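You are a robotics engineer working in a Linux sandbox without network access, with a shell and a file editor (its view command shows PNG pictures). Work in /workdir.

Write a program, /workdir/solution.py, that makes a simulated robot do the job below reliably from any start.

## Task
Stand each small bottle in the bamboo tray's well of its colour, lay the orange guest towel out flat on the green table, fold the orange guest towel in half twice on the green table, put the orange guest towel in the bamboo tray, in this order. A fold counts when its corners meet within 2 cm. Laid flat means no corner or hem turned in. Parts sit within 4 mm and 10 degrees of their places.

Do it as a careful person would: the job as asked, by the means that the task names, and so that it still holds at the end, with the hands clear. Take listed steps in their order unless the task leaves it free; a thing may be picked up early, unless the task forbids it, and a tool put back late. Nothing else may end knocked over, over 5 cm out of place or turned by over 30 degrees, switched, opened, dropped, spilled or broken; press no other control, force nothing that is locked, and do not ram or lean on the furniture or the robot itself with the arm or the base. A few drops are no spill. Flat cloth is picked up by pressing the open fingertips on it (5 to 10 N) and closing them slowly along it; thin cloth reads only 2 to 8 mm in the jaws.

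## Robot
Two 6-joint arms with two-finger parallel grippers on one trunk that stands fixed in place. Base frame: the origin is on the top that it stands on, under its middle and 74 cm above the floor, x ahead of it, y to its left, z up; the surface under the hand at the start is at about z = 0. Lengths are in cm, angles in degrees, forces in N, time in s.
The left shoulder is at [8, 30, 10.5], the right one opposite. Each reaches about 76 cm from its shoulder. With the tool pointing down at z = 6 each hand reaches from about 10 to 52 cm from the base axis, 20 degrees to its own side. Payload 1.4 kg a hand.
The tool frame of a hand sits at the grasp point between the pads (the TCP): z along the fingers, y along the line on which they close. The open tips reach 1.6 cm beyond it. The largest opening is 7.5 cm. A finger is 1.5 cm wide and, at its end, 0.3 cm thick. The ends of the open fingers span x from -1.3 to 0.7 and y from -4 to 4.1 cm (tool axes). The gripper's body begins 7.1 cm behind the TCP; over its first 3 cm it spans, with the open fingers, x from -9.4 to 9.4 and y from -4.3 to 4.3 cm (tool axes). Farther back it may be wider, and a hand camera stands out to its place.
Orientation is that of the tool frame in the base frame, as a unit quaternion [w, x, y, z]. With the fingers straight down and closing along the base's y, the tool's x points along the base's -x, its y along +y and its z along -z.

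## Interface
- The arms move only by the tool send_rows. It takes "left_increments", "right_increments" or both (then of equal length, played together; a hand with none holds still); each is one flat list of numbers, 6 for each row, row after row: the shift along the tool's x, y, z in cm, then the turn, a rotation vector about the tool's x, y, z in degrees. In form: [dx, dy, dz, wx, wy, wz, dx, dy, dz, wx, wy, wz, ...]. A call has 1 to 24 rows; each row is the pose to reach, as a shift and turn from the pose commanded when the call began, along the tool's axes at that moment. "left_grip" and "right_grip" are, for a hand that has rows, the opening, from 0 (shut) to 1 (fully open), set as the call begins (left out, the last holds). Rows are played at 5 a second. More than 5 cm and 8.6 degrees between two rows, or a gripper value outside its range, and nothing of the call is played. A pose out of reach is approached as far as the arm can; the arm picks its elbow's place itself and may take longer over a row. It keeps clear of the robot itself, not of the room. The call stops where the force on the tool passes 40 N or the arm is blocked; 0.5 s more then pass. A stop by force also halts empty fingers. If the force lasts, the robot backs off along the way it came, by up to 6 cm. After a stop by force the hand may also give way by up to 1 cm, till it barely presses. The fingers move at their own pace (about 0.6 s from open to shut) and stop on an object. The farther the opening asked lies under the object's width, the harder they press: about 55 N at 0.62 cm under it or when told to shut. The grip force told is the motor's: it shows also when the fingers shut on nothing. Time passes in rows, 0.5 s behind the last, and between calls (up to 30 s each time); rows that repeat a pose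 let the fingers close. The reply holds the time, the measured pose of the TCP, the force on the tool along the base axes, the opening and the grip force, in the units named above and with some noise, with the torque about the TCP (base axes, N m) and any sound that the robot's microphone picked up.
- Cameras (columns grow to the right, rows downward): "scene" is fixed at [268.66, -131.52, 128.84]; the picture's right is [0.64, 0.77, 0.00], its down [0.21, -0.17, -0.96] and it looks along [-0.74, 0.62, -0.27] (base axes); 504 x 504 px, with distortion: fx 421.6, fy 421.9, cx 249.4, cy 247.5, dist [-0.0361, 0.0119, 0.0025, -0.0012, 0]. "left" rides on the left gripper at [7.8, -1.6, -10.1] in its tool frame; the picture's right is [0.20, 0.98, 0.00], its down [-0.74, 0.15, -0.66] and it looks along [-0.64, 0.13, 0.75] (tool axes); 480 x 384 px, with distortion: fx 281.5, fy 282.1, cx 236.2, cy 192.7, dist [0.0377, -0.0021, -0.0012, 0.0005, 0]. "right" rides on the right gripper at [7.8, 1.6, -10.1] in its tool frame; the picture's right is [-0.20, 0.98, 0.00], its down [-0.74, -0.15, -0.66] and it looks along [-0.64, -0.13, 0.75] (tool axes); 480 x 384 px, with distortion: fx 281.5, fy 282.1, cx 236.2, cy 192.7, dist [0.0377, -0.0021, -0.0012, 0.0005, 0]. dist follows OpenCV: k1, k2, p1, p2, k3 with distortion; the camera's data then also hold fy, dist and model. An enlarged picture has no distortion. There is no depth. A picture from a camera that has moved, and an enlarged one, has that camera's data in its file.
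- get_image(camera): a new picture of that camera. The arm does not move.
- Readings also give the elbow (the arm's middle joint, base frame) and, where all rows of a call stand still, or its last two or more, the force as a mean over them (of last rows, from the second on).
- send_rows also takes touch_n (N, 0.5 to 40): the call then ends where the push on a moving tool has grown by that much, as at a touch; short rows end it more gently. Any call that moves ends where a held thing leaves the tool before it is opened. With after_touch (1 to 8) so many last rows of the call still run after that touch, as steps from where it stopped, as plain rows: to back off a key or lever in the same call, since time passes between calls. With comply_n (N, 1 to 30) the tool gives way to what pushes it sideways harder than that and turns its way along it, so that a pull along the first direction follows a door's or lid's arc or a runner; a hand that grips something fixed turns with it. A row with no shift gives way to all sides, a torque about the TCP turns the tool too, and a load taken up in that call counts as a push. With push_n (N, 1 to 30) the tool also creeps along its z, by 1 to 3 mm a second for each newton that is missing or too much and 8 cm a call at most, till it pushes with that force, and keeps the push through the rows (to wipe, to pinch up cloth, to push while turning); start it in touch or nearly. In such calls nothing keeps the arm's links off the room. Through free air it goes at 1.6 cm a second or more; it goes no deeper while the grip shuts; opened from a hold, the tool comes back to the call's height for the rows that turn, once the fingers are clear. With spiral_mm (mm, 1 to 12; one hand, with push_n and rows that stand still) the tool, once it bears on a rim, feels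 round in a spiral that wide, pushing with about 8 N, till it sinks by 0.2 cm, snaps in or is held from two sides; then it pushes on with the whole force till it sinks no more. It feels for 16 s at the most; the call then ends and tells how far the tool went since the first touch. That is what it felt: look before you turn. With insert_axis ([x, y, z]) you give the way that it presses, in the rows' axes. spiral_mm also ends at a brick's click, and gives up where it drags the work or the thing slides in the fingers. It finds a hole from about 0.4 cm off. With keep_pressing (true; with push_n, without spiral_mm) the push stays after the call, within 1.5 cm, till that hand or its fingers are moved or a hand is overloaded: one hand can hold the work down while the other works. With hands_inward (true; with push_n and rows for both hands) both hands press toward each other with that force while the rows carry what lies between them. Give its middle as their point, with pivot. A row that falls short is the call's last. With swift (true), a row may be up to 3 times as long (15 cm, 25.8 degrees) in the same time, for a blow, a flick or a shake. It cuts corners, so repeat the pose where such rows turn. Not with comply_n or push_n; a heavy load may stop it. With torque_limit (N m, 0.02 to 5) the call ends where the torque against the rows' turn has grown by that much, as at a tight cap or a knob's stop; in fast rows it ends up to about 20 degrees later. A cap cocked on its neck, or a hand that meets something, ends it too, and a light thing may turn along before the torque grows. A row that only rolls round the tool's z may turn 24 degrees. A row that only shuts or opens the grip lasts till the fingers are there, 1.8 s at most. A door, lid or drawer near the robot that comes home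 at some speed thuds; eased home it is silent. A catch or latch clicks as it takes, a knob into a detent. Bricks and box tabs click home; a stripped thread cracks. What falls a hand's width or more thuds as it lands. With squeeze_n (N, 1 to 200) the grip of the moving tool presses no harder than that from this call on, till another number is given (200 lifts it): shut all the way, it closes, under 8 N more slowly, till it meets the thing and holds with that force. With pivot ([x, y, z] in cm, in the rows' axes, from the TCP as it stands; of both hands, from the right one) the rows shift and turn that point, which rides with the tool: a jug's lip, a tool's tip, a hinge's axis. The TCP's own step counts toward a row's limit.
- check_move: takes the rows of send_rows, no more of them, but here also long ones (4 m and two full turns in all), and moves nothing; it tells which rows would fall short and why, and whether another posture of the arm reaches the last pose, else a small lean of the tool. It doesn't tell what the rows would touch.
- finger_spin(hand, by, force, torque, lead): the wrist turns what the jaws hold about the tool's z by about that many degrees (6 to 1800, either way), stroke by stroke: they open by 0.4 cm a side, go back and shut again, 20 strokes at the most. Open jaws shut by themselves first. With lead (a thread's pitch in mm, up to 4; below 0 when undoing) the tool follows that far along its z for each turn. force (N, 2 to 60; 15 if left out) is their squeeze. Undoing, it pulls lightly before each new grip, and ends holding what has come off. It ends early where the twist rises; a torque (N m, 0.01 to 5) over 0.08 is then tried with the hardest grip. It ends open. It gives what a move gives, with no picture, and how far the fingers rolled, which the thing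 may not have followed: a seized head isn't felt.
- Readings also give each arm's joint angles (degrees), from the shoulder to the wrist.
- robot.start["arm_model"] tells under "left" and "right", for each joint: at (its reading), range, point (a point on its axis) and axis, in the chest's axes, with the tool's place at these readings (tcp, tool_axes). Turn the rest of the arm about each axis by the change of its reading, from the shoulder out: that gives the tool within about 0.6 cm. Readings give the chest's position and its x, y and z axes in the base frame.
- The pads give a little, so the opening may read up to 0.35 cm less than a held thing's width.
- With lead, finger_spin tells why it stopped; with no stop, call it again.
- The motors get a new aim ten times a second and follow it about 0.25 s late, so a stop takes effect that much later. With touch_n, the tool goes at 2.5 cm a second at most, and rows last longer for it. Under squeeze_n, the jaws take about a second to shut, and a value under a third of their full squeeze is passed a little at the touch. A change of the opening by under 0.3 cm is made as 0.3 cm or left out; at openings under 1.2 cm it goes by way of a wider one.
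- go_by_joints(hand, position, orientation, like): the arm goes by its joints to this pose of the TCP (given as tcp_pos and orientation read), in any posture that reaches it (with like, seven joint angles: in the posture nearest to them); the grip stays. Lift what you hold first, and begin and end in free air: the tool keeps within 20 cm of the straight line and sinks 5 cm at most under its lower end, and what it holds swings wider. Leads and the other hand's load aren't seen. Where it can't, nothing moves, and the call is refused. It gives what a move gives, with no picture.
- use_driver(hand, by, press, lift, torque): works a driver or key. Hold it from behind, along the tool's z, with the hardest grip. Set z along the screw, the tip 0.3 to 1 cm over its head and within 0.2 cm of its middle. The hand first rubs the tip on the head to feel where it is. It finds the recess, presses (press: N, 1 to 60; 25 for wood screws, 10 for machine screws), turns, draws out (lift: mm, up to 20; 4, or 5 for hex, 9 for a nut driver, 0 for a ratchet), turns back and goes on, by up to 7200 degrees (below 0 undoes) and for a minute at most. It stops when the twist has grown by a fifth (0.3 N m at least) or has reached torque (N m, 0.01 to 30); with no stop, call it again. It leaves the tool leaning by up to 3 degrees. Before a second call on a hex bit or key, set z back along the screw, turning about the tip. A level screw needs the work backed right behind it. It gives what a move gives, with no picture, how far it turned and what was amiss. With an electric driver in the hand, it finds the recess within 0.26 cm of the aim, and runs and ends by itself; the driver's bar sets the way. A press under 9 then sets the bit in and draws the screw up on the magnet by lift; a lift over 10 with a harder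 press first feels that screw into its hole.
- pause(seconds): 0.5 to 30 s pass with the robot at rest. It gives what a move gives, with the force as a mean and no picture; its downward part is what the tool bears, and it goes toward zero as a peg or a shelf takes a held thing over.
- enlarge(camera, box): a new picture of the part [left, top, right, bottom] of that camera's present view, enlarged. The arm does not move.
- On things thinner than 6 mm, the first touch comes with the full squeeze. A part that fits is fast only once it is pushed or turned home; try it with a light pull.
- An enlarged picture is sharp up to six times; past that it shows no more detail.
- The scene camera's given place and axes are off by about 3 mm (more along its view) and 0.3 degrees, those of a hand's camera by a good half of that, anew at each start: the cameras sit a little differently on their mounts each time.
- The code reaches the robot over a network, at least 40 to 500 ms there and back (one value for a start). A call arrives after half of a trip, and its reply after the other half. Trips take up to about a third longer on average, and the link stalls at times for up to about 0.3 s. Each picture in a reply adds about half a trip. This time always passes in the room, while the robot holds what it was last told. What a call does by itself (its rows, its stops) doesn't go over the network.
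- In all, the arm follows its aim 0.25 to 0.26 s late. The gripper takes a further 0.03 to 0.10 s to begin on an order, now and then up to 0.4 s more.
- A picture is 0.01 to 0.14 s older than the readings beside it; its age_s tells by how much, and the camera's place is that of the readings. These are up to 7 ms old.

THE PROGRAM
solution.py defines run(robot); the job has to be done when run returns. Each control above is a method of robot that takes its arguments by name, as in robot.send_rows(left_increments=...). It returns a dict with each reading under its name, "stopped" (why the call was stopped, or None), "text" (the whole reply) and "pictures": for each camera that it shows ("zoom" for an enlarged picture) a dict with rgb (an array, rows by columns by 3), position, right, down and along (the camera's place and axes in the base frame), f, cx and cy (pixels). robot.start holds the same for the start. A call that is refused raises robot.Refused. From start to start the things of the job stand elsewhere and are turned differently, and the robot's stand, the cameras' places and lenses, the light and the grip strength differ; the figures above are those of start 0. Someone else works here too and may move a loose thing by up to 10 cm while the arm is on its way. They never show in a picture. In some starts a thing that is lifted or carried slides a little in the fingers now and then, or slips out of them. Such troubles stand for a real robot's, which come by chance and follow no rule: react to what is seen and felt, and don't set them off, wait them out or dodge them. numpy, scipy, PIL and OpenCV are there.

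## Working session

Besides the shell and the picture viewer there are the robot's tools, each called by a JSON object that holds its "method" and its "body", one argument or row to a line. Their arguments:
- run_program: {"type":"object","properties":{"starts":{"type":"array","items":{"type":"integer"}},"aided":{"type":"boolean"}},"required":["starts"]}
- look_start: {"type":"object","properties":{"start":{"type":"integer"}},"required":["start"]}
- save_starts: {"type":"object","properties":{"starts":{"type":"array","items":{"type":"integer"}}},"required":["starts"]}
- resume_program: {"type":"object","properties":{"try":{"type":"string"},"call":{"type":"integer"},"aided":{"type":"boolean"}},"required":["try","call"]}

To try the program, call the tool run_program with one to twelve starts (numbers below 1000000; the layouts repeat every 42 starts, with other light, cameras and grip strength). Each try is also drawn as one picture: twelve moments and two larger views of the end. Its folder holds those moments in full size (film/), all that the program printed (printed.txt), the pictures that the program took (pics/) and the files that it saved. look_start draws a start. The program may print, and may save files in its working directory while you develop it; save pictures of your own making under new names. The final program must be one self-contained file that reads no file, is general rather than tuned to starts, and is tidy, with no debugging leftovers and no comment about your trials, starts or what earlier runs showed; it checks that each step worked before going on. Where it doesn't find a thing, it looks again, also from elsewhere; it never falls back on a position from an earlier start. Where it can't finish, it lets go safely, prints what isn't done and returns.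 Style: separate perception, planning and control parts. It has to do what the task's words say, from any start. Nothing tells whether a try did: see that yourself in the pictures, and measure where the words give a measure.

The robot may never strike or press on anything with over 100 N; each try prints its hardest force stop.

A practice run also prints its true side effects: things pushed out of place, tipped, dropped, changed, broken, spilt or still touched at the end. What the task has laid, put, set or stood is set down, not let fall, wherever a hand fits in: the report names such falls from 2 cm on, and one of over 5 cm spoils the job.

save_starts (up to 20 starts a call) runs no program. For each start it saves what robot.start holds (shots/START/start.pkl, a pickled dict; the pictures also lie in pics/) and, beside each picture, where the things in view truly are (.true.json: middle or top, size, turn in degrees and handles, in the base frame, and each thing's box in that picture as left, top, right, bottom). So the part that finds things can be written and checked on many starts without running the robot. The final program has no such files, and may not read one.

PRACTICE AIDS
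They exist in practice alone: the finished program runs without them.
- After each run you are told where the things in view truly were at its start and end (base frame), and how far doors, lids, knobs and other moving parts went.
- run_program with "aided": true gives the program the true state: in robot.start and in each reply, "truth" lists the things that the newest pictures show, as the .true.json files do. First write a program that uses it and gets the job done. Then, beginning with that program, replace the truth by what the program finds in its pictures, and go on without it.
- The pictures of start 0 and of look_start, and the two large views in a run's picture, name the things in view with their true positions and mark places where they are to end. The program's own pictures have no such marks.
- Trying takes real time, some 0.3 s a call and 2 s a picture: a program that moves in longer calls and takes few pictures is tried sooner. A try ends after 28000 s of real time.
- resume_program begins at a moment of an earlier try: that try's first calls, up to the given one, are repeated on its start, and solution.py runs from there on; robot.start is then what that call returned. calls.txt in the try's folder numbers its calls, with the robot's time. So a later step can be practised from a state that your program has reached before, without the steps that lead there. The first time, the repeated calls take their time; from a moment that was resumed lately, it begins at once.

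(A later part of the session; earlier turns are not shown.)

```bash
cd /workdir; cat > summ.py <<'E'
import json,pickle
for s in range(44):
    t=json.load(open(f'shots/{s}/pics/000_scene.true.json'))['things']
    d=pickle.load(open(f'shots/{s}/start.pkl','rb'))
    print('==',s,'L',d['left_tcp_pos'],'R',d['right_tcp_pos'],'scene',d['pictures']['scene']['position'])
    b=[]
    for o in t:
        n=o['name']
        if 'bottle' in n: b.append((n[6:-7],o['centre'],o['size'][0],o['size'][2]))
        elif 'towel' in n: print('  ',n,o['centre'],o['top_z'],o['lies_open'],o['own_corners'])
        else: print('  ',n,o.get('centre',o.get('top')),o['size'],o['yaw'])
    print('  ',b)
E
python3 summ.py
```

```text
== 0 L [39.85, 29.76, 12.85] R [39.85, -29.77, 13.08] scene [ 268.66 -131.52  128.84]
   bamboo tray [33.8, 30.1, 1.3] [21.0, 33.6, 2.6] 113.0
   orange guest towel [40.5, -7.4, 2.0] 6.8 0.27 [[37.7, -16.3, 0.3], [45.3, -4.3, 0.3], [49.2, 0.9, 2.8], [32.4, -15.0, 0.3]]
   bamboo tray [36.3, 31.1, 0.6] [19.8, 27.0] 113.0
   small grey tray [41.2, -36.4, 0.7] [13.0, 19.0, 1.4] 73.0
   sugar lumps carton [25.4, 33.9, -25.0] [4.6, 4.6, 11.2] 90.0
   rosehip tea tin [25.4, 26.0, -26.6] [4.6, 4.6, 8.0] 90.0
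   [('hand cream', [39.1, -32.6, 4.3], 2.8, 7.8), ('bath foam', [46.3, -41.2, 4.3], 2.8, 7.8), ('shower gel', [45.1, -34.4, 4.3], 2.8, 7.8), ('sun lotion', [34.4, -37.6, 4.3], 2.8, 7.8), ('pillow mist', [40.3, -39.4, 4.3], 2.8, 7.8)]
== 1 L [39.85, 29.76, 12.8] R [25.0, -48.6, 13.1] scene [141.72 -66.63 120.81]
   bamboo tray [37.5, 28.3, 1.3] [21.0, 33.6, 2.6] 102.0
   orange guest towel [40.5, -7.4, 2.0] 6.8 0.27 [[37.7, -16.3, 0.3], [45.3, -4.3, 0.3], [49.2, 0.9, 2.8], [32.4, -15.0, 0.3]]
   green table [28.0, -5.0, 0.0] [119.0, 69.0] 90.0
   bamboo tray [40.2, 28.8, 0.6] [19.8, 27.0] 102.0
   small grey tray [44.5, -35.0, 0.7] [13.0, 19.0, 1.4] 75.0
   [('hand cream', [42.3, -31.2, 4.3], 2.8, 7.8), ('bath foam', [49.6, -39.6, 4.3], 2.8, 7.8), ('shower gel', [48.3, -32.8, 4.3], 2.8, 7.8), ('sun lotion', [37.7, -36.3, 4.3], 2.8, 7.8), ('pillow mist', [43.7, -38.0, 4.3], 2.8, 7.8)]
== 2 L [39.88, 29.77, 12.62] R [39.7, -29.82, 13.12] scene [179.8  -87.86 109.9 ]
   bamboo tray [41.9, 25.6, 1.3] [21.0, 33.6, 2.6] 98.0
   orange guest towel [40.5, -7.4, 2.0] 6.8 0.27 [[37.7, -16.3, 0.3], [45.3, -4.3, 0.3], [49.2, 0.9, 2.8], [32.4, -15.0, 0.3]]
   green table [28.0, -5.0, 0.0] [119.0, 69.0] 90.0
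   bamboo tray [44.6, 26.0, 0.6] [19.8, 27.0] 98.0
   small grey tray [40.0, -34.6, 0.7] [13.0, 19.0, 1.4] 111.0
   [('hand cream', [36.0, -32.8, 4.3], 2.8, 7.8), ('bath foam', [46.9, -35.4, 4.3], 2.8, 7.8), ('shower gel', [41.8, -30.7, 4.3], 2.8, 7.8), ('sun lotion', [35.3, -39.7, 4.3], 2.8, 7.8), ('pillow mist', [41.1, -37.5, 4.3], 2.8, 7.8)]
== 3 L [39.79, 29.77, 12.6] R [39.94, -29.8, 13.03] scene [287.06 120.24 117.24]
   bamboo tray [42.1, 35.1, 1.3] [21.0, 33.6, 2.6] 85.0
   orange guest towel [40.5, 2.6, 2.0] 6.8 0.27 [[37.7, -6.3, 0.3], [45.3, 5.7, 0.3], [49.2, 10.9, 2.8], [32.4, -5.0, 0.3]]
   bamboo tray [44.8, 34.9, 0.6] [19.8, 27.0] 85.0
   small grey tray [37.1, -30.1, 0.7] [13.0, 19.0, 1.4] 100.0
   rosehip tea tin [25.4, 36.0, -26.6] [4.6, 4.6, 8.0] 90.0
   sugar lumps carton [25.4, 43.9, -25.0] [4.6, 4.6, 11.2] 90.0
   [('hand cream', [33.5, -27.5, 4.3], 2.8, 7.8), ('bath foam', [43.7, -32.1, 4.3], 2.8, 7.8), ('shower gel', [39.6, -26.5, 4.3], 2.8, 7.8), ('sun lotion', [31.5, -34.2, 4.3], 2.8, 7.8), ('pillow mist', [37.6, -33.1, 4.3], 2.8, 7.8)]
== 4 L [39.89, 29.77, 12.2] R [39.73, -29.81, 13.13] scene [ -79.06 -102.34  109.33]
   bamboo tray [33.3, 27.6, 1.3] [21.0, 33.6, 2.6] 69.0
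   orange guest towel [35.5, -7.4, 2.0] 6.8 0.27 [[32.7, -16.3, 0.3], [40.3, -4.3, 0.3], [44.2, 0.9, 2.8], [27.4, -15.0, 0.3]]
   green table [23.0, -5.0, 0.0] [119.0, 69.0] 90.0
   bamboo tray [35.8, 26.7, 0.6] [19.8, 27.0] 69.0
   small grey tray [31.7, -36.5, 0.7] [13.0, 19.0, 1.4] 100.0
   [('hand cream', [28.1, -34.0, 4.3], 2.8, 7.8), ('bath foam', [38.3, -38.6, 4.3], 2.8, 7.8), ('shower gel', [34.2, -33.0, 4.3], 2.8, 7.8), ('sun lotion', [26.1, -40.6, 4.3], 2.8, 7.8), ('pillow mist', [32.2, -39.6, 4.3], 2.8, 7.8)]
== 5 L [39.88, 29.8, 12.35] R [39.87, -29.79, 13.09] scene [351.33  89.71 146.42]
   bamboo tray [31.9, 34.9, 1.3] [21.0, 33.6, 2.6] 97.0
   orange guest towel [40.5, 2.6, 2.0] 6.8 0.27 [[37.7, -6.3, 0.3], [45.3, 5.7, 0.3], [49.2, 10.9, 2.8], [32.4, -5.0, 0.3]]
   bamboo tray [34.6, 35.2, 0.6] [19.8, 27.0] 97.0
   small grey tray [38.4, -24.5, 0.7] [13.0, 19.0, 1.4] 108.0
   rosehip tea tin [25.4, 36.0, -26.6] [4.6, 4.6, 8.0] 90.0
   sugar lumps carton [25.4, 43.9, -25.0] [4.6, 4.6, 11.2] 90.0
   [('hand cream', [34.5, -22.4, 4.3], 2.8, 7.8), ('bath foam', [45.2, -25.6, 4.3], 2.8, 7.8), ('shower gel', [40.4, -20.6, 4.3], 2.8, 7.8), ('sun lotion', [33.4, -29.3, 4.3], 2.8, 7.8), ('pillow mist', [39.3, -27.4, 4.3], 2.8, 7.8)]
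== 6 L [39.98, 29.79, 11.15] R [39.89, -29.79, 13.08] scene [321.09 400.31 131.37]
   bamboo tray [36.8, 32.6, 1.3] [21.0, 33.6, 2.6] 80.0
   orange guest towel [40.5, -7.4, 2.0] 6.8 0.27 [[37.7, -16.3, 0.3], [45.3, -4.3, 0.3], [49.2, 0.9, 2.8], [32.4, -15.0, 0.3]]
   green table [28.0, -5.0, 0.0] [119.0, 69.0] 90.0
   bamboo tray [39.5, 32.1, 0.6] [19.8, 27.0] 80.0
   small grey tray [42.3, -33.4, 0.7] [13.0, 19.0, 1.4] 111.0
   sugar lumps carton [25.4, 33.9, -25.0] [4.6, 4.6, 11.2] 90.0
   butter shortbread carton [17.8, 33.9, -25.0] [4.6, 4.6, 11.2] 90.0
   [('hand cream', [38.3, -31.6, 4.3], 2.8, 7.8), ('bath foam', [49.3, -34.0, 4.3], 2.8, 7.8), ('shower gel', [44.1, -29.4, 4.3], 2.8, 7.8), ('sun lotion', [37.7, -38.5, 4.3], 2.8, 7.8), ('pillow mist', [43.5, -36.3, 4.3], 2.8, 7.8)]
== 7 L [39.88, 29.76, 13.13] R [24.14, -49.26, 13.12] scene [ 63.47 -98.29 117.56]
   bamboo tray [38.0, 22.5, 1.3] [21.0, 33.6, 2.6] 80.0
   orange guest towel [40.5, -7.4, 2.0] 6.8 0.27 [[37.7, -16.3, 0.3], [45.3, -4.3, 0.3], [49.2, 0.9, 2.8], [32.4, -15.0, 0.3]]
   green table [28.0, -5.0, 0.0] [119.0, 69.0] 90.0
   bamboo tray [40.6, 22.1, 0.6] [19.8, 27.0] 80.0
   small grey tray [42.9, -35.4, 0.7] [13.0, 19.0, 1.4] 94.0
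   [('hand cream', [39.6, -32.6, 4.3], 2.8, 7.8), ('bath foam', [49.3, -38.1, 4.3], 2.8, 7.8), ('shower gel', [45.8, -32.1, 4.3], 2.8, 7.8), ('sun lotion', [36.9, -39.0, 4.3], 2.8, 7.8), ('pillow mist', [43.1, -38.5, 4.3], 2.8, 7.8)]
== 8 L [39.89, 29.79, 12.54] R [39.86, -29.78, 13.09] scene [139.93 -62.67 137.52]
   bamboo tray [33.5, 27.9, 1.3] [21.0, 33.6, 2.6] 91.0
   orange guest towel [40.5, -7.4, 2.0] 6.8 0.27 [[37.7, -16.3, 0.3], [45.3, -4.3, 0.3], [49.2, 0.9, 2.8], [32.4, -15.0, 0.3]]
   green table [28.0, -5.0, 0.0] [119.0, 69.0] 90.0
   bamboo tray [36.2, 27.9, 0.6] [19.8, 27.0] 91.0
   small grey tray [43.1, -33.9, 0.7] [13.0, 19.0, 1.4] 106.0
   [('hand cream', [39.2, -31.8, 4.3], 2.8, 7.8), ('bath foam', [49.9, -35.2, 4.3], 2.8, 7.8), ('shower gel', [45.2, -30.1, 4.3], 2.8, 7.8), ('sun lotion', [38.0, -38.6, 4.3], 2.8, 7.8), ('pillow mist', [43.9, -36.9, 4.3], 2.8, 7.8)]
== 9 L [39.86, 29.77, 12.59] R [39.81, -29.83, 13.08] scene [-82.88 -89.35 150.24]
   bamboo tray [31.1, 35.1, 1.3] [21.0, 33.6, 2.6] 87.0
   orange guest towel [40.5, -7.4, 2.0] 6.8 0.27 [[37.7, -16.3, 0.3], [45.3, -4.3, 0.3], [49.2, 0.9, 2.8], [32.4, -15.0, 0.3]]
   green table [28.0, -5.0, 0.0] [119.0, 69.0] 90.0
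   bamboo tray [33.8, 35.0, 0.6] [19.8, 27.0] 87.0
   small grey tray [36.6, -32.8, 0.7] [13.0, 19.0, 1.4] 82.0
   [('hand cream', [34.0, -29.3, 4.3], 2.8, 7.8), ('bath foam', [42.3, -36.8, 4.3], 2.8, 7.8), ('shower gel', [40.1, -30.2, 4.3], 2.8, 7.8), ('sun lotion', [30.0, -35.0, 4.3], 2.8, 7.8), ('pillow mist', [36.1, -35.9, 4.3], 2.8, 7.8)]
== 10 L [39.95, 29.8, 11.85] R [39.82, -29.82, 13.08] scene [291.58 -33.   136.39]
   bamboo tray [35.6, 24.4, 1.3] [21.0, 33.6, 2.6] 83.0
   orange guest towel [40.5, -7.4, 2.0] 6.8 0.27 [[37.7, -16.3, 0.3], [45.3, -4.3, 0.3], [49.2, 0.9, 2.8], [32.4, -15.0, 0.3]]
   bamboo tray [38.3, 24.0, 0.6] [19.8, 27.0] 83.0
   small grey tray [44.0, -32.4, 0.7] [13.0, 19.0, 1.4] 98.0
   sugar lumps carton [25.4, 33.9, -25.0] [4.6, 4.6, 11.2] 90.0
   rosehip tea tin [25.4, 26.0, -26.6] [4.6, 4.6, 8.0] 90.0
   apricot jam pot [25.4, 18.1, -28.2] [4.3, 4.3, 4.7] 90.0
   [('hand cream', [40.5, -29.8, 4.3], 2.8, 7.8), ('bath foam', [50.6, -34.6, 4.3], 2.8, 7.8), ('shower gel', [46.6, -28.9, 4.3], 2.8, 7.8), ('sun lotion', [38.3, -36.4, 4.3], 2.8, 7.8), ('pillow mist', [44.4, -35.5, 4.3], 2.8, 7.8)]
== 11 L [40.0, 29.75, 11.51] R [39.77, -29.83, 12.97] scene [302.35 183.67 109.3 ]
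   bamboo tray [36.1, 43.5, 1.3] [21.0, 33.6, 2.6] 108.0
   orange guest towel [40.5, 12.6, 2.0] 6.8 0.27 [[37.7, 3.7, 0.3], [45.3, 15.7, 0.3], [49.2, 20.9, 2.8], [32.4, 5.0, 0.3]]
   bamboo tray [38.7, 44.3, 0.6] [19.8, 27.0] 108.0
   small grey tray [40.4, -18.6, 0.7] [13.0, 19.0, 1.4] 120.0
   rosehip tea tin [25.4, 46.0, -26.6] [4.6, 4.6, 8.0] 90.0
   [('hand cream', [36.2, -17.5, 4.3], 2.8, 7.8), ('bath foam', [47.3, -18.2, 4.3], 2.8, 7.8), ('shower gel', [41.5, -14.4, 4.3], 2.8, 7.8), ('sun lotion', [36.6, -24.4, 4.3], 2.8, 7.8), ('pillow mist', [41.9, -21.3, 4.3], 2.8, 7.8)]
== 12 L [39.86, 29.75, 13.46] R [39.69, -29.81, 12.95] scene [ -54.94 -176.53  139.44]
   bamboo tray [30.0, 35.8, 1.3] [21.0, 33.6, 2.6] 85.0
   orange guest towel [40.5, -7.4, 2.0] 6.8 0.27 [[37.7, -16.3, 0.3], [45.3, -4.3, 0.3], [49.2, 0.9, 2.8], [32.4, -15.0, 0.3]]
   green table [28.0, -5.0, 0.0] [119.0, 69.0] 90.0
   bamboo tray [32.7, 35.5, 0.6] [19.8, 27.0] 85.0
   small grey tray [41.1, -35.2, 0.7] [13.0, 19.0, 1.4] 82.0
   [('hand cream', [38.5, -31.7, 4.3], 2.8, 7.8), ('bath foam', [46.8, -39.1, 4.3], 2.8, 7.8), ('shower gel', [44.7, -32.6, 4.3], 2.8, 7.8), ('sun lotion', [34.6, -37.3, 4.3], 2.8, 7.8), ('pillow mist', [40.7, -38.2, 4.3], 2.8, 7.8)]
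== 13 L [39.93, 29.79, 12.54] R [24.19, -49.22, 13.1] scene [145.14 -67.9  107.63]
   bamboo tray [38.1, 24.5, 1.3] [21.0, 33.6, 2.6] 72.0
   orange guest towel [40.5, -7.4, 2.0] 6.8 0.27 [[37.7, -16.3, 0.3], [45.3, -4.3, 0.3], [49.2, 0.9, 2.8], [32.4, -15.0, 0.3]]
   green table [28.0, -5.0, 0.0] [119.0, 69.0] 90.0
   bamboo tray [40.7, 23.7, 0.6] [19.8, 27.0] 72.0
   small grey tray [43.1, -38.7, 0.7] [13.0, 19.0, 1.4] 109.0
   [('hand cream', [39.1, -36.8, 4.3], 2.8, 7.8), ('bath foam', [50.0, -39.6, 4.3], 2.8, 7.8), ('shower gel', [45.0, -34.7, 4.3], 2.8, 7.8), ('sun lotion', [38.3, -43.7, 4.3], 2.8, 7.8), ('pillow mist', [44.1, -41.6, 4.3], 2.8, 7.8)]
== 14 L [39.78, 29.79, 13.15] R [39.81, -29.82, 13.08] scene [228.73   6.14 121.53]
   bamboo tray [41.9, 22.9, 1.3] [21.0, 33.6, 2.6] 91.0
   orange guest towel [40.5, -7.4, 2.0] 6.8 0.27 [[37.7, -16.3, 0.3], [45.3, -4.3, 0.3], [49.2, 0.9, 2.8], [32.4, -15.0, 0.3]]
   green table [28.0, -5.0, 0.0] [119.0, 69.0] 90.0
   bamboo tray [44.6, 23.0, 0.6] [19.8, 27.0] 91.0
   small grey tray [40.6, -36.2, 0.7] [13.0, 19.0, 1.4] 72.0
   [('hand cream', [38.6, -32.3, 4.3], 2.8, 7.8), ('bath foam', [45.5, -41.1, 4.3], 2.8, 7.8), ('shower gel', [44.5, -34.2, 4.3], 2.8, 7.8), ('sun lotion', [33.7, -37.2, 4.3], 2.8, 7.8), ('pillow mist', [39.6, -39.1, 4.3], 2.8, 7.8)]
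== 15 L [39.94, 29.78, 11.37] R [25.33, -48.21, 13.1] scene [ 177.23 -190.73  125.11]
   bamboo tray [34.7, 34.2, 1.3] [21.0, 33.6, 2.6] 73.0
   orange guest towel [40.5, -7.4, 2.0] 6.8 0.27 [[37.7, -16.3, 0.3], [45.3, -4.3, 0.3], [49.2, 0.9, 2.8], [32.4, -15.0, 0.3]]
   green table [28.0, -5.0, 0.0] [119.0, 69.0] 90.0
   bamboo tray [37.3, 33.4, 0.6] [19.8, 27.0] 73.0
   small grey tray [44.1, -39.7, 0.7] [13.0, 19.0, 1.4] 66.0
   caddy handle [14.0, -45.0, -28.7] [31.6, 1.8, 1.4] -180.0
   [('hand cream', [42.6, -35.6, 4.3], 2.8, 7.8), ('bath foam', [48.4, -45.1, 4.3], 2.8, 7.8), ('shower gel', [48.2, -38.2, 4.3], 2.8, 7.8), ('sun lotion', [37.2, -39.9, 4.3], 2.8, 7.8), ('pillow mist', [42.8, -42.5, 4.3], 2.8, 7.8)]
== 16 L [39.83, 29.81, 12.69] R [39.93, -29.83, 13.09] scene [296.25 278.33 129.23]
   bamboo tray [31.3, 42.9, 1.3] [21.0, 33.6, 2.6] 76.0
   orange guest towel [40.5, 12.6, 2.0] 6.8 0.27 [[37.7, 3.7, 0.3], [45.3, 15.7, 0.3], [49.2, 20.9, 2.8], [32.4, 5.0, 0.3]]
   green table [28.0, 15.0, 0.0] [119.0, 69.0] 90.0
   bamboo tray [33.9, 42.2, 0.6] [19.8, 27.0] 76.0
   small grey tray [37.2, -18.5, 0.7] [13.0, 19.0, 1.4] 61.0
   [('hand cream', [36.0, -14.3, 4.3], 2.8, 7.8), ('bath foam', [41.1, -24.3, 4.3], 2.8, 7.8), ('shower gel', [41.4, -17.3, 4.3], 2.8, 7.8), ('pillow mist', [35.7, -21.2, 4.3], 2.8, 7.8)]
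== 17 L [39.81, 29.79, 13.27] R [26.54, -47.11, 13.13] scene [ 73.3  -85.39 137.73]
   bamboo tray [39.7, 30.5, 1.3] [21.0, 33.6, 2.6] 91.0
   orange guest towel [40.5, -2.4, 2.0] 6.8 0.27 [[37.7, -11.3, 0.3], [45.3, 0.7, 0.3], [49.2, 5.9, 2.8], [32.4, -10.0, 0.3]]
   green table [28.0, 0.0, 0.0] [119.0, 69.0] 90.0
   bamboo tray [42.4, 30.6, 0.6] [19.8, 27.0] 91.0
   small grey tray [42.6, -36.0, 0.7] [13.0, 19.0, 1.4] 93.0
   [('hand cream', [39.3, -33.1, 4.3], 2.8, 7.8), ('bath foam', [48.9, -38.8, 4.3], 2.8, 7.8), ('shower gel', [45.5, -32.8, 4.3], 2.8, 7.8), ('sun lotion', [36.5, -39.5, 4.3], 2.8, 7.8), ('pillow mist', [42.7, -39.1, 4.3], 2.8, 7.8)]
== 18 L [39.94, 29.77, 11.21] R [39.85, -29.78, 13.09] scene [210.02 -65.84 109.54]
   bamboo tray [35.7, 32.1, 1.3] [21.0, 33.6, 2.6] 103.0
   orange guest towel [40.5, -7.4, 2.0] 6.8 0.27 [[37.7, -16.3, 0.3], [45.3, -4.3, 0.3], [49.2, 0.9, 2.8], [32.4, -15.0, 0.3]]
   green table [28.0, -5.0, 0.0] [119.0, 69.0] 90.0
   bamboo tray [38.3, 32.7, 0.6] [19.8, 27.0] 103.0
   small grey tray [42.6, -34.7, 0.7] [13.0, 19.0, 1.4] 115.0
   [('hand cream', [38.5, -33.3, 4.3], 2.8, 7.8), ('bath foam', [49.6, -34.9, 4.3], 2.8, 7.8), ('shower gel', [44.1, -30.6, 4.3], 2.8, 7.8), ('sun lotion', [38.3, -40.2, 4.3], 2.8, 7.8), ('pillow mist', [43.9, -37.6, 4.3], 2.8, 7.8)]
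== 19 L [39.91, 29.81, 12.63] R [24.75, -48.82, 13.08] scene [  46.21 -105.43   99.73]
   bamboo tray [30.2, 31.1, 1.3] [21.0, 33.6, 2.6] 96.0
   orange guest towel [40.5, -7.4, 2.0] 6.8 0.27 [[37.7, -16.3, 0.3], [45.3, -4.3, 0.3], [49.2, 0.9, 2.8], [32.4, -15.0, 0.3]]
   green table [28.0, -5.0, 0.0] [119.0, 69.0] 90.0
   bamboo tray [32.8, 31.3, 0.6] [19.8, 27.0] 96.0
   small grey tray [44.1, -41.1, 0.7] [13.0, 19.0, 1.4] 85.0
   [('hand cream', [41.3, -37.7, 4.3], 2.8, 7.8), ('bath foam', [50.0, -44.7, 4.3], 2.8, 7.8), ('shower gel', [47.4, -38.3, 4.3], 2.8, 7.8), ('sun lotion', [37.6, -43.6, 4.3], 2.8, 7.8), ('pillow mist', [43.8, -44.2, 4.3], 2.8, 7.8)]
== 20 L [39.77, 29.8, 13.09] R [18.95, -52.58, 13.05] scene [-9.29  0.09 62.91]
   bamboo tray [32.1, 18.9, 1.3] [21.0, 33.6, 2.6] 72.0
   orange guest towel [40.5, -17.4, 2.0] 6.8 0.27 [[37.7, -26.3, 0.3], [45.3, -14.3, 0.3], [49.2, -9.1, 2.8], [32.4, -25.0, 0.3]]
   green table [28.0, -15.0, 0.0] [119.0, 69.0] 90.0
   bamboo tray [34.7, 18.0, 0.6] [19.8, 27.0] 72.0
   small grey tray [40.4, -50.4, 0.7] [13.0, 19.0, 1.4] 92.0
   [('hand cream', [37.2, -47.4, 4.3], 2.8, 7.8), ('bath foam', [46.7, -53.3, 4.3], 2.8, 7.8), ('shower gel', [43.4, -47.2, 4.3], 2.8, 7.8), ('sun lotion', [34.3, -53.8, 4.3], 2.8, 7.8), ('pillow mist', [40.5, -53.5, 4.3], 2.8, 7.8)]
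== 21 L [39.86, 29.79, 13.13] R [39.85, -29.78, 13.09] scene [298.54 195.38 127.28]
   bamboo tray [43.4, 29.8, 1.3] [21.0, 33.6, 2.6] 95.0
   orange guest towel [40.5, -7.4, 2.0] 6.8 0.27 [[37.7, -16.3, 0.3], [45.3, -4.3, 0.3], [49.2, 0.9, 2.8], [32.4, -15.0, 0.3]]
   green table [28.0, -5.0, 0.0] [119.0, 69.0] 90.0
   bamboo tray [46.1, 30.0, 0.6] [19.8, 27.0] 95.0
   small grey tray [36.6, -34.1, 0.7] [13.0, 19.0, 1.4] 90.0
   rosehip tea tin [25.4, 26.0, -26.6] [4.6, 4.6, 8.0] 90.0
   [('hand cream', [33.5, -31.0, 4.3], 2.8, 7.8), ('bath foam', [42.8, -37.3, 4.3], 2.8, 7.8), ('shower gel', [39.7, -31.0, 4.3], 2.8, 7.8), ('pillow mist', [36.6, -37.2, 4.3], 2.8, 7.8)]
== 22 L [39.88, 29.77, 12.6] R [39.79, -29.78, 13.1] scene [103.36 -76.13 149.72]
   bamboo tray [35.6, 22.9, 1.3] [21.0, 33.6, 2.6] 73.0
   orange guest towel [40.5, -7.4, 2.0] 6.8 0.27 [[37.7, -16.3, 0.3], [45.3, -4.3, 0.3], [49.2, 0.9, 2.8], [32.4, -15.0, 0.3]]
   green table [28.0, -5.0, 0.0] [119.0, 69.0] 90.0
   bamboo tray [38.2, 22.1, 0.6] [19.8, 27.0] 73.0
   small grey tray [37.7, -35.6, 0.7] [13.0, 19.0, 1.4] 102.0
   [('hand cream', [34.0, -33.1, 4.3], 2.8, 7.8), ('bath foam', [44.4, -37.4, 4.3], 2.8, 7.8), ('shower gel', [40.1, -31.9, 4.3], 2.8, 7.8), ('sun lotion', [32.2, -39.8, 4.3], 2.8, 7.8), ('pillow mist', [38.3, -38.6, 4.3], 2.8, 7.8)]
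== 23 L [39.74, 29.78, 13.22] R [25.05, -48.43, 13.1] scene [255.96 358.94 113.02]
   bamboo tray [34.7, 32.7, 1.3] [21.0, 33.6, 2.6] 83.0
   orange guest towel [35.5, -7.4, 2.0] 6.8 0.27 [[32.7, -16.3, 0.3], [40.3, -4.3, 0.3], [44.2, 0.9, 2.8], [27.4, -15.0, 0.3]]
   green table [23.0, -5.0, 0.0] [119.0, 69.0] 90.0
   bamboo tray [37.4, 32.4, 0.6] [19.8, 27.0] 83.0
   small grey tray [36.3, -39.0, 0.7] [13.0, 19.0, 1.4] 77.0
   sugar lumps carton [20.4, 33.9, -25.0] [4.6, 4.6, 11.2] 90.0
   [('hand cream', [34.0, -35.2, 4.3], 2.8, 7.8), ('bath foam', [41.6, -43.4, 4.3], 2.8, 7.8), ('sun lotion', [29.5, -40.6, 4.3], 2.8, 7.8), ('pillow mist', [35.6, -42.0, 4.3], 2.8, 7.8)]
== 24 L [39.87, 29.79, 13.17] R [24.26, -49.12, 13.12] scene [131.19 -65.13 144.26]
   bamboo tray [31.9, 24.1, 1.3] [21.0, 33.6, 2.6] 78.0
   orange guest towel [40.5, -7.4, 2.0] 6.8 0.27 [[37.7, -16.3, 0.3], [45.3, -4.3, 0.3], [49.2, 0.9, 2.8], [32.4, -15.0, 0.3]]
   green table [28.0, -5.0, 0.0] [119.0, 69.0] 90.0
   bamboo tray [34.6, 23.5, 0.6] [19.8, 27.0] 78.0
   small grey tray [35.9, -34.5, 0.7] [13.0, 19.0, 1.4] 102.0
   [('hand cream', [32.2, -32.1, 4.3], 2.8, 7.8), ('bath foam', [42.6, -36.2, 4.3], 2.8, 7.8), ('shower gel', [38.3, -30.8, 4.3], 2.8, 7.8), ('sun lotion', [30.4, -38.8, 4.3], 2.8, 7.8), ('pillow mist', [36.5, -37.5, 4.3], 2.8, 7.8)]
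== 25 L [39.83, 29.76, 13.38] R [39.82, -29.81, 13.09] scene [258.57 359.64 120.85]
   bamboo tray [35.8, 32.6, 1.3] [21.0, 33.6, 2.6] 74.0
   orange guest towel [40.5, -7.4, 2.0] 6.8 0.27 [[37.7, -16.3, 0.3], [45.3, -4.3, 0.3], [49.2, 0.9, 2.8], [32.4, -15.0, 0.3]]
   green table [28.0, -5.0, 0.0] [119.0, 69.0] 90.0
   bamboo tray [38.4, 31.9, 0.6] [19.8, 27.0] 74.0
   small grey tray [42.7, -36.3, 0.7] [13.0, 19.0, 1.4] 72.0
   sugar lumps carton [25.4, 33.9, -25.0] [4.6, 4.6, 11.2] 90.0
   butter shortbread carton [17.8, 33.9, -25.0] [4.6, 4.6, 11.2] 90.0
   [('hand cream', [40.7, -32.4, 4.3], 2.8, 7.8), ('bath foam', [47.7, -41.2, 4.3], 2.8, 7.8), ('shower gel', [46.6, -34.3, 4.3], 2.8, 7.8), ('sun lotion', [35.9, -37.4, 4.3], 2.8, 7.8), ('pillow mist', [41.8, -39.3, 4.3], 2.8, 7.8)]
== 26 L [39.87, 29.77, 13.13] R [22.19, -50.84, 13.06] scene [  69.05 -101.33  114.05]
   bamboo tray [36.6, 25.8, 1.3] [21.0, 33.6, 2.6] 94.0
   orange guest towel [35.5, -12.4, 2.0] 6.8 0.27 [[32.7, -21.3, 0.3], [40.3, -9.3, 0.3], [44.2, -4.1, 2.8], [27.4, -20.0, 0.3]]
   green table [23.0, -10.0, 0.0] [119.0, 69.0] 90.0
   bamboo tray [39.3, 26.0, 0.6] [19.8, 27.0] 94.0
   small grey tray [35.5, -40.9, 0.7] [13.0, 19.0, 1.4] 89.0
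   [('hand cream', [32.5, -37.8, 4.3], 2.8, 7.8), ('bath foam', [41.7, -44.1, 4.3], 2.8, 7.8), ('shower gel', [38.7, -37.8, 4.3], 2.8, 7.8), ('sun lotion', [29.3, -43.9, 4.3], 2.8, 7.8), ('pillow mist', [35.5, -44.0, 4.3], 2.8, 7.8)]
== 27 L [39.83, 29.79, 13.17] R [39.91, -29.84, 13.1] scene [ -99.39 -117.81  150.56]
   bamboo tray [34.9, 39.5, 1.3] [21.0, 33.6, 2.6] 81.0
   orange guest towel [40.5, -2.4, 2.0] 6.8 0.27 [[37.7, -11.3, 0.3], [45.3, 0.7, 0.3], [49.2, 5.9, 2.8], [32.4, -10.0, 0.3]]
   green table [28.0, 0.0, 0.0] [119.0, 69.0] 90.0
   bamboo tray [37.5, 39.1, 0.6] [19.8, 27.0] 81.0
   small grey tray [38.5, -33.1, 0.7] [13.0, 19.0, 1.4] 85.0
   [('hand cream', [35.7, -29.8, 4.3], 2.8, 7.8), ('bath foam', [44.4, -36.8, 4.3], 2.8, 7.8), ('shower gel', [41.9, -30.3, 4.3], 2.8, 7.8), ('sun lotion', [32.1, -35.7, 4.3], 2.8, 7.8), ('pillow mist', [38.3, -36.2, 4.3], 2.8, 7.8)]
== 28 L [39.85, 29.8, 12.98] R [40.0, -29.81, 13.04] scene [ 291.64 -105.21  111.7 ]
   bamboo tray [34.2, 24.4, 1.3] [21.0, 33.6, 2.6] 92.0
   orange guest towel [30.5, -7.4, 2.0] 6.8 0.27 [[27.7, -16.3, 0.3], [35.3, -4.3, 0.3], [39.2, 0.9, 2.8], [22.4, -15.0, 0.3]]
   bamboo tray [36.9, 24.5, 0.6] [19.8, 27.0] 92.0
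   small grey tray [31.9, -32.9, 0.7] [13.0, 19.0, 1.4] 111.0
   [('hand cream', [27.9, -31.2, 4.3], 2.8, 7.8), ('bath foam', [38.8, -33.6, 4.3], 2.8, 7.8), ('shower gel', [33.7, -28.9, 4.3], 2.8, 7.8), ('sun lotion', [27.3, -38.1, 4.3], 2.8, 7.8), ('pillow mist', [33.0, -35.8, 4.3], 2.8, 7.8)]
== 29 L [39.72, 29.79, 12.95] R [40.0, -29.79, 13.02] scene [141.19 -40.46 122.34]
   bamboo tray [31.7, 53.0, 1.3] [21.0, 33.6, 2.6] 92.0
   orange guest towel [35.5, 17.6, 2.0] 6.8 0.27 [[32.7, 8.7, 0.3], [40.3, 20.7, 0.3], [44.2, 25.9, 2.8], [27.4, 10.0, 0.3]]
   green table [23.0, 20.0, 0.0] [119.0, 69.0] 90.0
   bamboo tray [34.4, 53.1, 0.6] [19.8, 27.0] 92.0
   small grey tray [30.8, -11.2, 0.7] [13.0, 19.0, 1.4] 78.0
   [('hand cream', [28.4, -7.5, 4.3], 2.8, 7.8), ('bath foam', [36.2, -15.5, 4.3], 2.8, 7.8), ('shower gel', [34.4, -8.8, 4.3], 2.8, 7.8), ('sun lotion', [24.1, -13.0, 4.3], 2.8, 7.8), ('pillow mist', [30.2, -14.2, 4.3], 2.8, 7.8)]
== 30 L [39.78, 29.77, 13.35] R [25.03, -48.52, 13.12] scene [ 94.09 -82.64 135.  ]
   bamboo tray [38.0, 32.4, 1.3] [21.0, 33.6, 2.6] 92.0
   orange guest towel [35.5, -7.4, 2.0] 6.8 0.27 [[32.7, -16.3, 0.3], [40.3, -4.3, 0.3], [44.2, 0.9, 2.8], [27.4, -15.0, 0.3]]
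   green table [23.0, -5.0, 0.0] [119.0, 69.0] 90.0
   bamboo tray [40.7, 32.4, 0.6] [19.8, 27.0] 92.0
   small grey tray [34.5, -39.5, 0.7] [13.0, 19.0, 1.4] 103.0
   [('hand cream', [30.8, -37.2, 4.3], 2.8, 7.8), ('bath foam', [41.3, -41.1, 4.3], 2.8, 7.8), ('shower gel', [36.8, -35.8, 4.3], 2.8, 7.8), ('sun lotion', [29.2, -43.9, 4.3], 2.8, 7.8), ('pillow mist', [35.2, -42.5, 4.3], 2.8, 7.8)]
== 31 L [39.93, 29.78, 11.85] R [24.79, -48.73, 13.07] scene [  64.27 -132.4   128.5 ]
   bamboo tray [40.9, 29.5, 1.3] [21.0, 33.6, 2.6] 90.0
   orange guest towel [40.5, -7.4, 2.0] 6.8 0.27 [[37.7, -16.3, 0.3], [45.3, -4.3, 0.3], [49.2, 0.9, 2.8], [32.4, -15.0, 0.3]]
   green table [28.0, -5.0, 0.0] [119.0, 69.0] 90.0
   bamboo tray [43.6, 29.5, 0.6] [19.8, 27.0] 90.0
   small grey tray [40.5, -38.8, 0.7] [13.0, 19.0, 1.4] 71.0
   [('hand cream', [38.6, -34.9, 4.3], 2.8, 7.8), ('bath foam', [45.4, -43.7, 4.3], 2.8, 7.8), ('shower gel', [44.5, -36.9, 4.3], 2.8, 7.8), ('sun lotion', [33.7, -39.7, 4.3], 2.8, 7.8), ('pillow mist', [39.5, -41.7, 4.3], 2.8, 7.8)]
== 32 L [39.65, 29.75, 13.06] R [17.84, -53.1, 13.08] scene [147.34 -80.42  94.87]
   bamboo tray [28.9, 11.1, 1.3] [21.0, 33.6, 2.6] 83.0
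   orange guest towel [40.5, -17.4, 2.0] 6.8 0.27 [[37.7, -26.3, 0.3], [45.3, -14.3, 0.3], [49.2, -9.1, 2.8], [32.4, -25.0, 0.3]]
   green table [28.0, -15.0, 0.0] [119.0, 69.0] 90.0
   bamboo tray [31.6, 10.7, 0.6] [19.8, 27.0] 83.0
   small grey tray [42.8, -47.9, 0.7] [13.0, 19.0, 1.4] 66.0
   [('hand cream', [41.3, -43.8, 4.3], 2.8, 7.8), ('bath foam', [47.2, -53.2, 4.3], 2.8, 7.8), ('shower gel', [46.9, -46.3, 4.3], 2.8, 7.8), ('sun lotion', [35.9, -48.1, 4.3], 2.8, 7.8), ('pillow mist', [41.5, -50.7, 4.3], 2.8, 7.8)]
== 33 L [39.79, 29.79, 13.16] R [22.08, -50.81, 13.09] scene [114.62 -81.6  134.2 ]
   bamboo tray [31.8, 22.4, 1.3] [21.0, 33.6, 2.6] 83.0
   orange guest towel [40.5, -12.4, 2.0] 6.8 0.27 [[37.7, -21.3, 0.3], [45.3, -9.3, 0.3], [49.2, -4.1, 2.8], [32.4, -20.0, 0.3]]
   green table [28.0, -10.0, 0.0] [119.0, 69.0] 90.0
   bamboo tray [34.5, 22.1, 0.6] [19.8, 27.0] 83.0
   small grey tray [40.3, -39.4, 0.7] [13.0, 19.0, 1.4] 71.0
   [('hand cream', [38.4, -35.5, 4.3], 2.8, 7.8), ('bath foam', [45.2, -44.4, 4.3], 2.8, 7.8), ('shower gel', [44.3, -37.5, 4.3], 2.8, 7.8), ('sun lotion', [33.5, -40.3, 4.3], 2.8, 7.8), ('pillow mist', [39.3, -42.4, 4.3], 2.8, 7.8)]
== 34 L [39.74, 29.81, 13.88] R [39.74, -29.78, 12.96] scene [289.25  50.62 129.76]
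   bamboo tray [32.2, 39.7, 1.3] [21.0, 33.6, 2.6] 89.0
   orange guest towel [40.5, 12.6, 2.0] 6.8 0.27 [[37.7, 3.7, 0.3], [45.3, 15.7, 0.3], [49.2, 20.9, 2.8], [32.4, 5.0, 0.3]]
   green table [28.0, 15.0, 0.0] [119.0, 69.0] 90.0
   bamboo tray [34.9, 39.7, 0.6] [19.8, 27.0] 89.0
   small grey tray [45.4, -19.0, 0.7] [13.0, 19.0, 1.4] 58.0
   [('hand cream', [44.5, -14.7, 4.3], 2.8, 7.8), ('bath foam', [49.0, -24.9, 4.3], 2.8, 7.8), ('shower gel', [49.7, -18.0, 4.3], 2.8, 7.8), ('sun lotion', [38.5, -18.3, 4.3], 2.8, 7.8), ('pillow mist', [43.8, -21.6, 4.3], 2.8, 7.8)]
== 35 L [39.85, 29.77, 13.19] R [39.71, -29.83, 13.15] scene [318.75 142.32 144.95]
   bamboo tray [36.4, 38.7, 1.3] [21.0, 33.6, 2.6] 96.0
   orange guest towel [35.5, 2.6, 2.0] 6.8 0.27 [[32.7, -6.3, 0.3], [40.3, 5.7, 0.3], [44.2, 10.9, 2.8], [27.4, -5.0, 0.3]]
   bamboo tray [39.1, 38.9, 0.6] [19.8, 27.0] 96.0
   small grey tray [40.9, -24.6, 0.7] [13.0, 19.0, 1.4] 72.0
   rosehip tea tin [20.4, 36.0, -26.6] [4.6, 4.6, 8.0] 90.0
   [('hand cream', [39.0, -20.7, 4.3], 2.8, 7.8), ('bath foam', [45.8, -29.5, 4.3], 2.8, 7.8), ('shower gel', [44.8, -22.7, 4.3], 2.8, 7.8), ('sun lotion', [34.1, -25.6, 4.3], 2.8, 7.8), ('pillow mist', [40.0, -27.6, 4.3], 2.8, 7.8)]
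== 36 L [39.82, 29.78, 13.25] R [20.24, -51.89, 13.11] scene [  97.81 -102.11   98.54]
   bamboo tray [38.6, 23.0, 1.3] [21.0, 33.6, 2.6] 81.0
   orange guest towel [40.5, -17.4, 2.0] 6.8 0.27 [[37.7, -26.3, 0.3], [45.3, -14.3, 0.3], [49.2, -9.1, 2.8], [32.4, -25.0, 0.3]]
   green table [28.0, -15.0, 0.0] [119.0, 69.0] 90.0
   bamboo tray [41.2, 22.6, 0.6] [19.8, 27.0] 81.0
   small grey tray [43.7, -47.1, 0.7] [13.0, 19.0, 1.4] 56.0
   [('hand cream', [42.9, -42.8, 4.3], 2.8, 7.8), ('bath foam', [47.1, -53.1, 4.3], 2.8, 7.8), ('shower gel', [48.0, -46.2, 4.3], 2.8, 7.8), ('sun lotion', [36.8, -46.2, 4.3], 2.8, 7.8), ('pillow mist', [42.0, -49.6, 4.3], 2.8, 7.8)]
== 37 L [39.97, 29.75, 11.0] R [39.7, -29.79, 13.14] scene [269.83  84.89 122.14]
   bamboo tray [32.2, 56.0, 1.3] [21.0, 33.6, 2.6] 96.0
   orange guest towel [40.5, 12.6, 2.0] 6.8 0.27 [[37.7, 3.7, 0.3], [45.3, 15.7, 0.3], [49.2, 20.9, 2.8], [32.4, 5.0, 0.3]]
   bamboo tray [34.9, 56.2, 0.6] [19.8, 27.0] 96.0
   small grey tray [38.9, -17.4, 0.7] [13.0, 19.0, 1.4] 98.0
   [('bath foam', [45.4, -19.6, 4.3], 2.8, 7.8), ('shower gel', [41.5, -13.9, 4.3], 2.8, 7.8), ('pillow mist', [39.3, -20.4, 4.3], 2.8, 7.8)]
== 38 L [39.83, 29.75, 13.26] R [39.69, -29.81, 13.15] scene [-9.59  0.22 62.61]
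   bamboo tray [36.8, 44.3, 1.3] [21.0, 33.6, 2.6] 101.0
   orange guest towel [40.5, 12.6, 2.0] 6.8 0.27 [[37.7, 3.7, 0.3], [45.3, 15.7, 0.3], [49.2, 20.9, 2.8], [32.4, 5.0, 0.3]]
   green table [28.0, 15.0, 0.0] [119.0, 69.0] 90.0
   bamboo tray [39.4, 44.9, 0.6] [19.8, 27.0] 101.0
   small grey tray [43.2, -16.9, 0.7] [13.0, 19.0, 1.4] 99.0
   [('hand cream', [39.6, -14.3, 4.3], 2.8, 7.8), ('bath foam', [49.8, -19.0, 4.3], 2.8, 7.8), ('shower gel', [45.7, -13.4, 4.3], 2.8, 7.8), ('sun lotion', [37.5, -20.9, 4.3], 2.8, 7.8), ('pillow mist', [43.6, -20.0, 4.3], 2.8, 7.8)]
== 39 L [39.96, 29.8, 11.2] R [39.87, -29.81, 13.08] scene [128.59 -40.73 143.71]
   bamboo tray [24.2, 58.1, 1.3] [21.0, 33.6, 2.6] 78.0
   orange guest towel [35.5, 17.6, 2.0] 6.8 0.27 [[32.7, 8.7, 0.3], [40.3, 20.7, 0.3], [44.2, 25.9, 2.8], [27.4, 10.0, 0.3]]
   green table [23.0, 20.0, 0.0] [119.0, 69.0] 90.0
   bamboo tray [26.8, 57.5, 0.6] [19.8, 27.0] 78.0
   small grey tray [31.8, -10.3, 0.7] [13.0, 19.0, 1.4] 107.0
   [('hand cream', [28.0, -8.3, 4.3], 2.8, 7.8), ('bath foam', [38.7, -11.5, 4.3], 2.8, 7.8), ('shower gel', [33.9, -6.5, 4.3], 2.8, 7.8), ('sun lotion', [26.8, -15.1, 4.3], 2.8, 7.8), ('pillow mist', [32.7, -13.3, 4.3], 2.8, 7.8)]
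== 40 L [39.79, 29.76, 13.49] R [39.86, -29.79, 13.08] scene [-99.17 -97.64 100.68]
   bamboo tray [38.2, 36.4, 1.3] [21.0, 33.6, 2.6] 102.0
   orange guest towel [40.5, -7.4, 2.0] 6.8 0.27 [[37.7, -16.3, 0.3], [45.3, -4.3, 0.3], [49.2, 0.9, 2.8], [32.4, -15.0, 0.3]]
   green table [28.0, -5.0, 0.0] [119.0, 69.0] 90.0
   bamboo tray [40.8, 36.9, 0.6] [19.8, 27.0] 102.0
   small grey tray [37.0, -36.7, 0.7] [13.0, 19.0, 1.4] 67.0
   [('hand cream', [35.4, -32.6, 4.3], 2.8, 7.8), ('bath foam', [41.5, -42.0, 4.3], 2.8, 7.8), ('shower gel', [41.1, -35.1, 4.3], 2.8, 7.8), ('sun lotion', [30.1, -37.1, 4.3], 2.8, 7.8), ('pillow mist', [35.8, -39.6, 4.3], 2.8, 7.8)]
== 41 L [39.92, 29.8, 11.82] R [39.83, -29.81, 13.08] scene [293.9  317.67  94.71]
   bamboo tray [29.5, 50.2, 1.3] [21.0, 33.6, 2.6] 108.0
   orange guest towel [40.5, 12.6, 2.0] 6.8 0.27 [[37.7, 3.7, 0.3], [45.3, 15.7, 0.3], [49.2, 20.9, 2.8], [32.4, 5.0, 0.3]]
   green table [28.0, 15.0, 0.0] [119.0, 69.0] 90.0
   bamboo tray [32.1, 51.0, 0.6] [19.8, 27.0] 108.0
   small grey tray [39.5, -20.4, 0.7] [13.0, 19.0, 1.4] 104.0
   [('hand cream', [35.7, -18.1, 4.3], 2.8, 7.8), ('bath foam', [46.2, -22.0, 4.3], 2.8, 7.8), ('shower gel', [41.8, -16.7, 4.3], 2.8, 7.8), ('sun lotion', [34.2, -24.9, 4.3], 2.8, 7.8), ('pillow mist', [40.2, -23.4, 4.3], 2.8, 7.8)]
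== 42 L [39.89, 29.8, 12.86] R [39.86, -29.76, 13.07] scene [ 85.58 -88.75 130.37]
   bamboo tray [33.8, 30.1, 1.3] [21.0, 33.6, 2.6] 113.0
   orange guest towel [40.5, -7.4, 2.0] 6.8 0.27 [[37.7, -16.3, 0.3], [45.3, -4.3, 0.3], [49.2, 0.9, 2.8], [32.4, -15.0, 0.3]]
   bamboo tray [36.3, 31.1, 0.6] [19.8, 27.0] 113.0
   small grey tray [41.2, -36.4, 0.7] [13.0, 19.0, 1.4] 73.0
   [('hand cream', [39.1, -32.6, 4.3], 2.8, 7.8), ('bath foam', [46.3, -41.2, 4.3], 2.8, 7.8), ('shower gel', [45.1, -34.4, 4.3], 2.8, 7.8), ('sun lotion', [34.4, -37.6, 4.3], 2.8, 7.8), ('pillow mist', [40.3, -39.4, 4.3], 2.8, 7.8)]
== 43 L [39.87, 29.77, 13.52] R [25.01, -48.6, 13.08] scene [139.15 -63.78 135.48]
   bamboo tray [37.5, 28.3, 1.3] [21.0, 33.6, 2.6] 102.0
   orange guest towel [40.5, -7.4, 2.0] 6.8 0.27 [[37.7, -16.3, 0.3], [45.3, -4.3, 0.3], [49.2, 0.9, 2.8], [32.4, -15.0, 0.3]]
   green table [28.0, -5.0, 0.0] [119.0, 69.0] 90.0
   bamboo tray [40.2, 28.8, 0.6] [19.8, 27.0] 102.0
   small grey tray [44.5, -35.0, 0.7] [13.0, 19.0, 1.4] 75.0
   [('hand cream', [42.3, -31.2, 4.3], 2.8, 7.8), ('bath foam', [49.6, -39.6, 4.3], 2.8, 7.8), ('shower gel', [48.3, -32.8, 4.3], 2.8, 7.8), ('sun lotion', [37.7, -36.3, 4.3], 2.8, 7.8), ('pillow mist', [43.7, -38.0, 4.3], 2.8, 7.8)]
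```

```bash
cd /workdir; mkdir -p view; cat > mont.py <<'E'
import sys,pickle,numpy as np,cv2
def mont(ims,cols,out):
    h=max(i.shape[0] for i in ims);w=max(i.shape[1] for i in ims)
    rows=(len(ims)+cols-1)//cols
    M=np.zeros((rows*h,cols*w,3),np.uint8)
    for k,i in enumerate(ims):
        M[k//cols*h:k//cols*h+i.shape[0],k%cols*w:k%cols*w+i.shape[1]]=i
    cv2.imwrite(out,M[...,::-1])
if __name__=='__main__':
    cam=sys.argv[1]; ss=[int(a) for a in sys.argv[2:]]
    ims=[]
    for s in ss:
        i=pickle.load(open(f'shots/{s}/start.pkl','rb'))['pictures'][cam]['rgb'].copy()
        cv2.putText(i,str(s),(5,20),0,0.7,(255,255,0),2); ims.append(i)
    mont(ims,3,f'view/m_{cam}.png')
E
python3 mont.py scene 1 4 7 20 6 29; python3 mont.py left 1 2 3 7 20 29 21 32 38; python3 mont.py right 1 2 3 4 20 29 21 32 38
```

```text
(no output)
```

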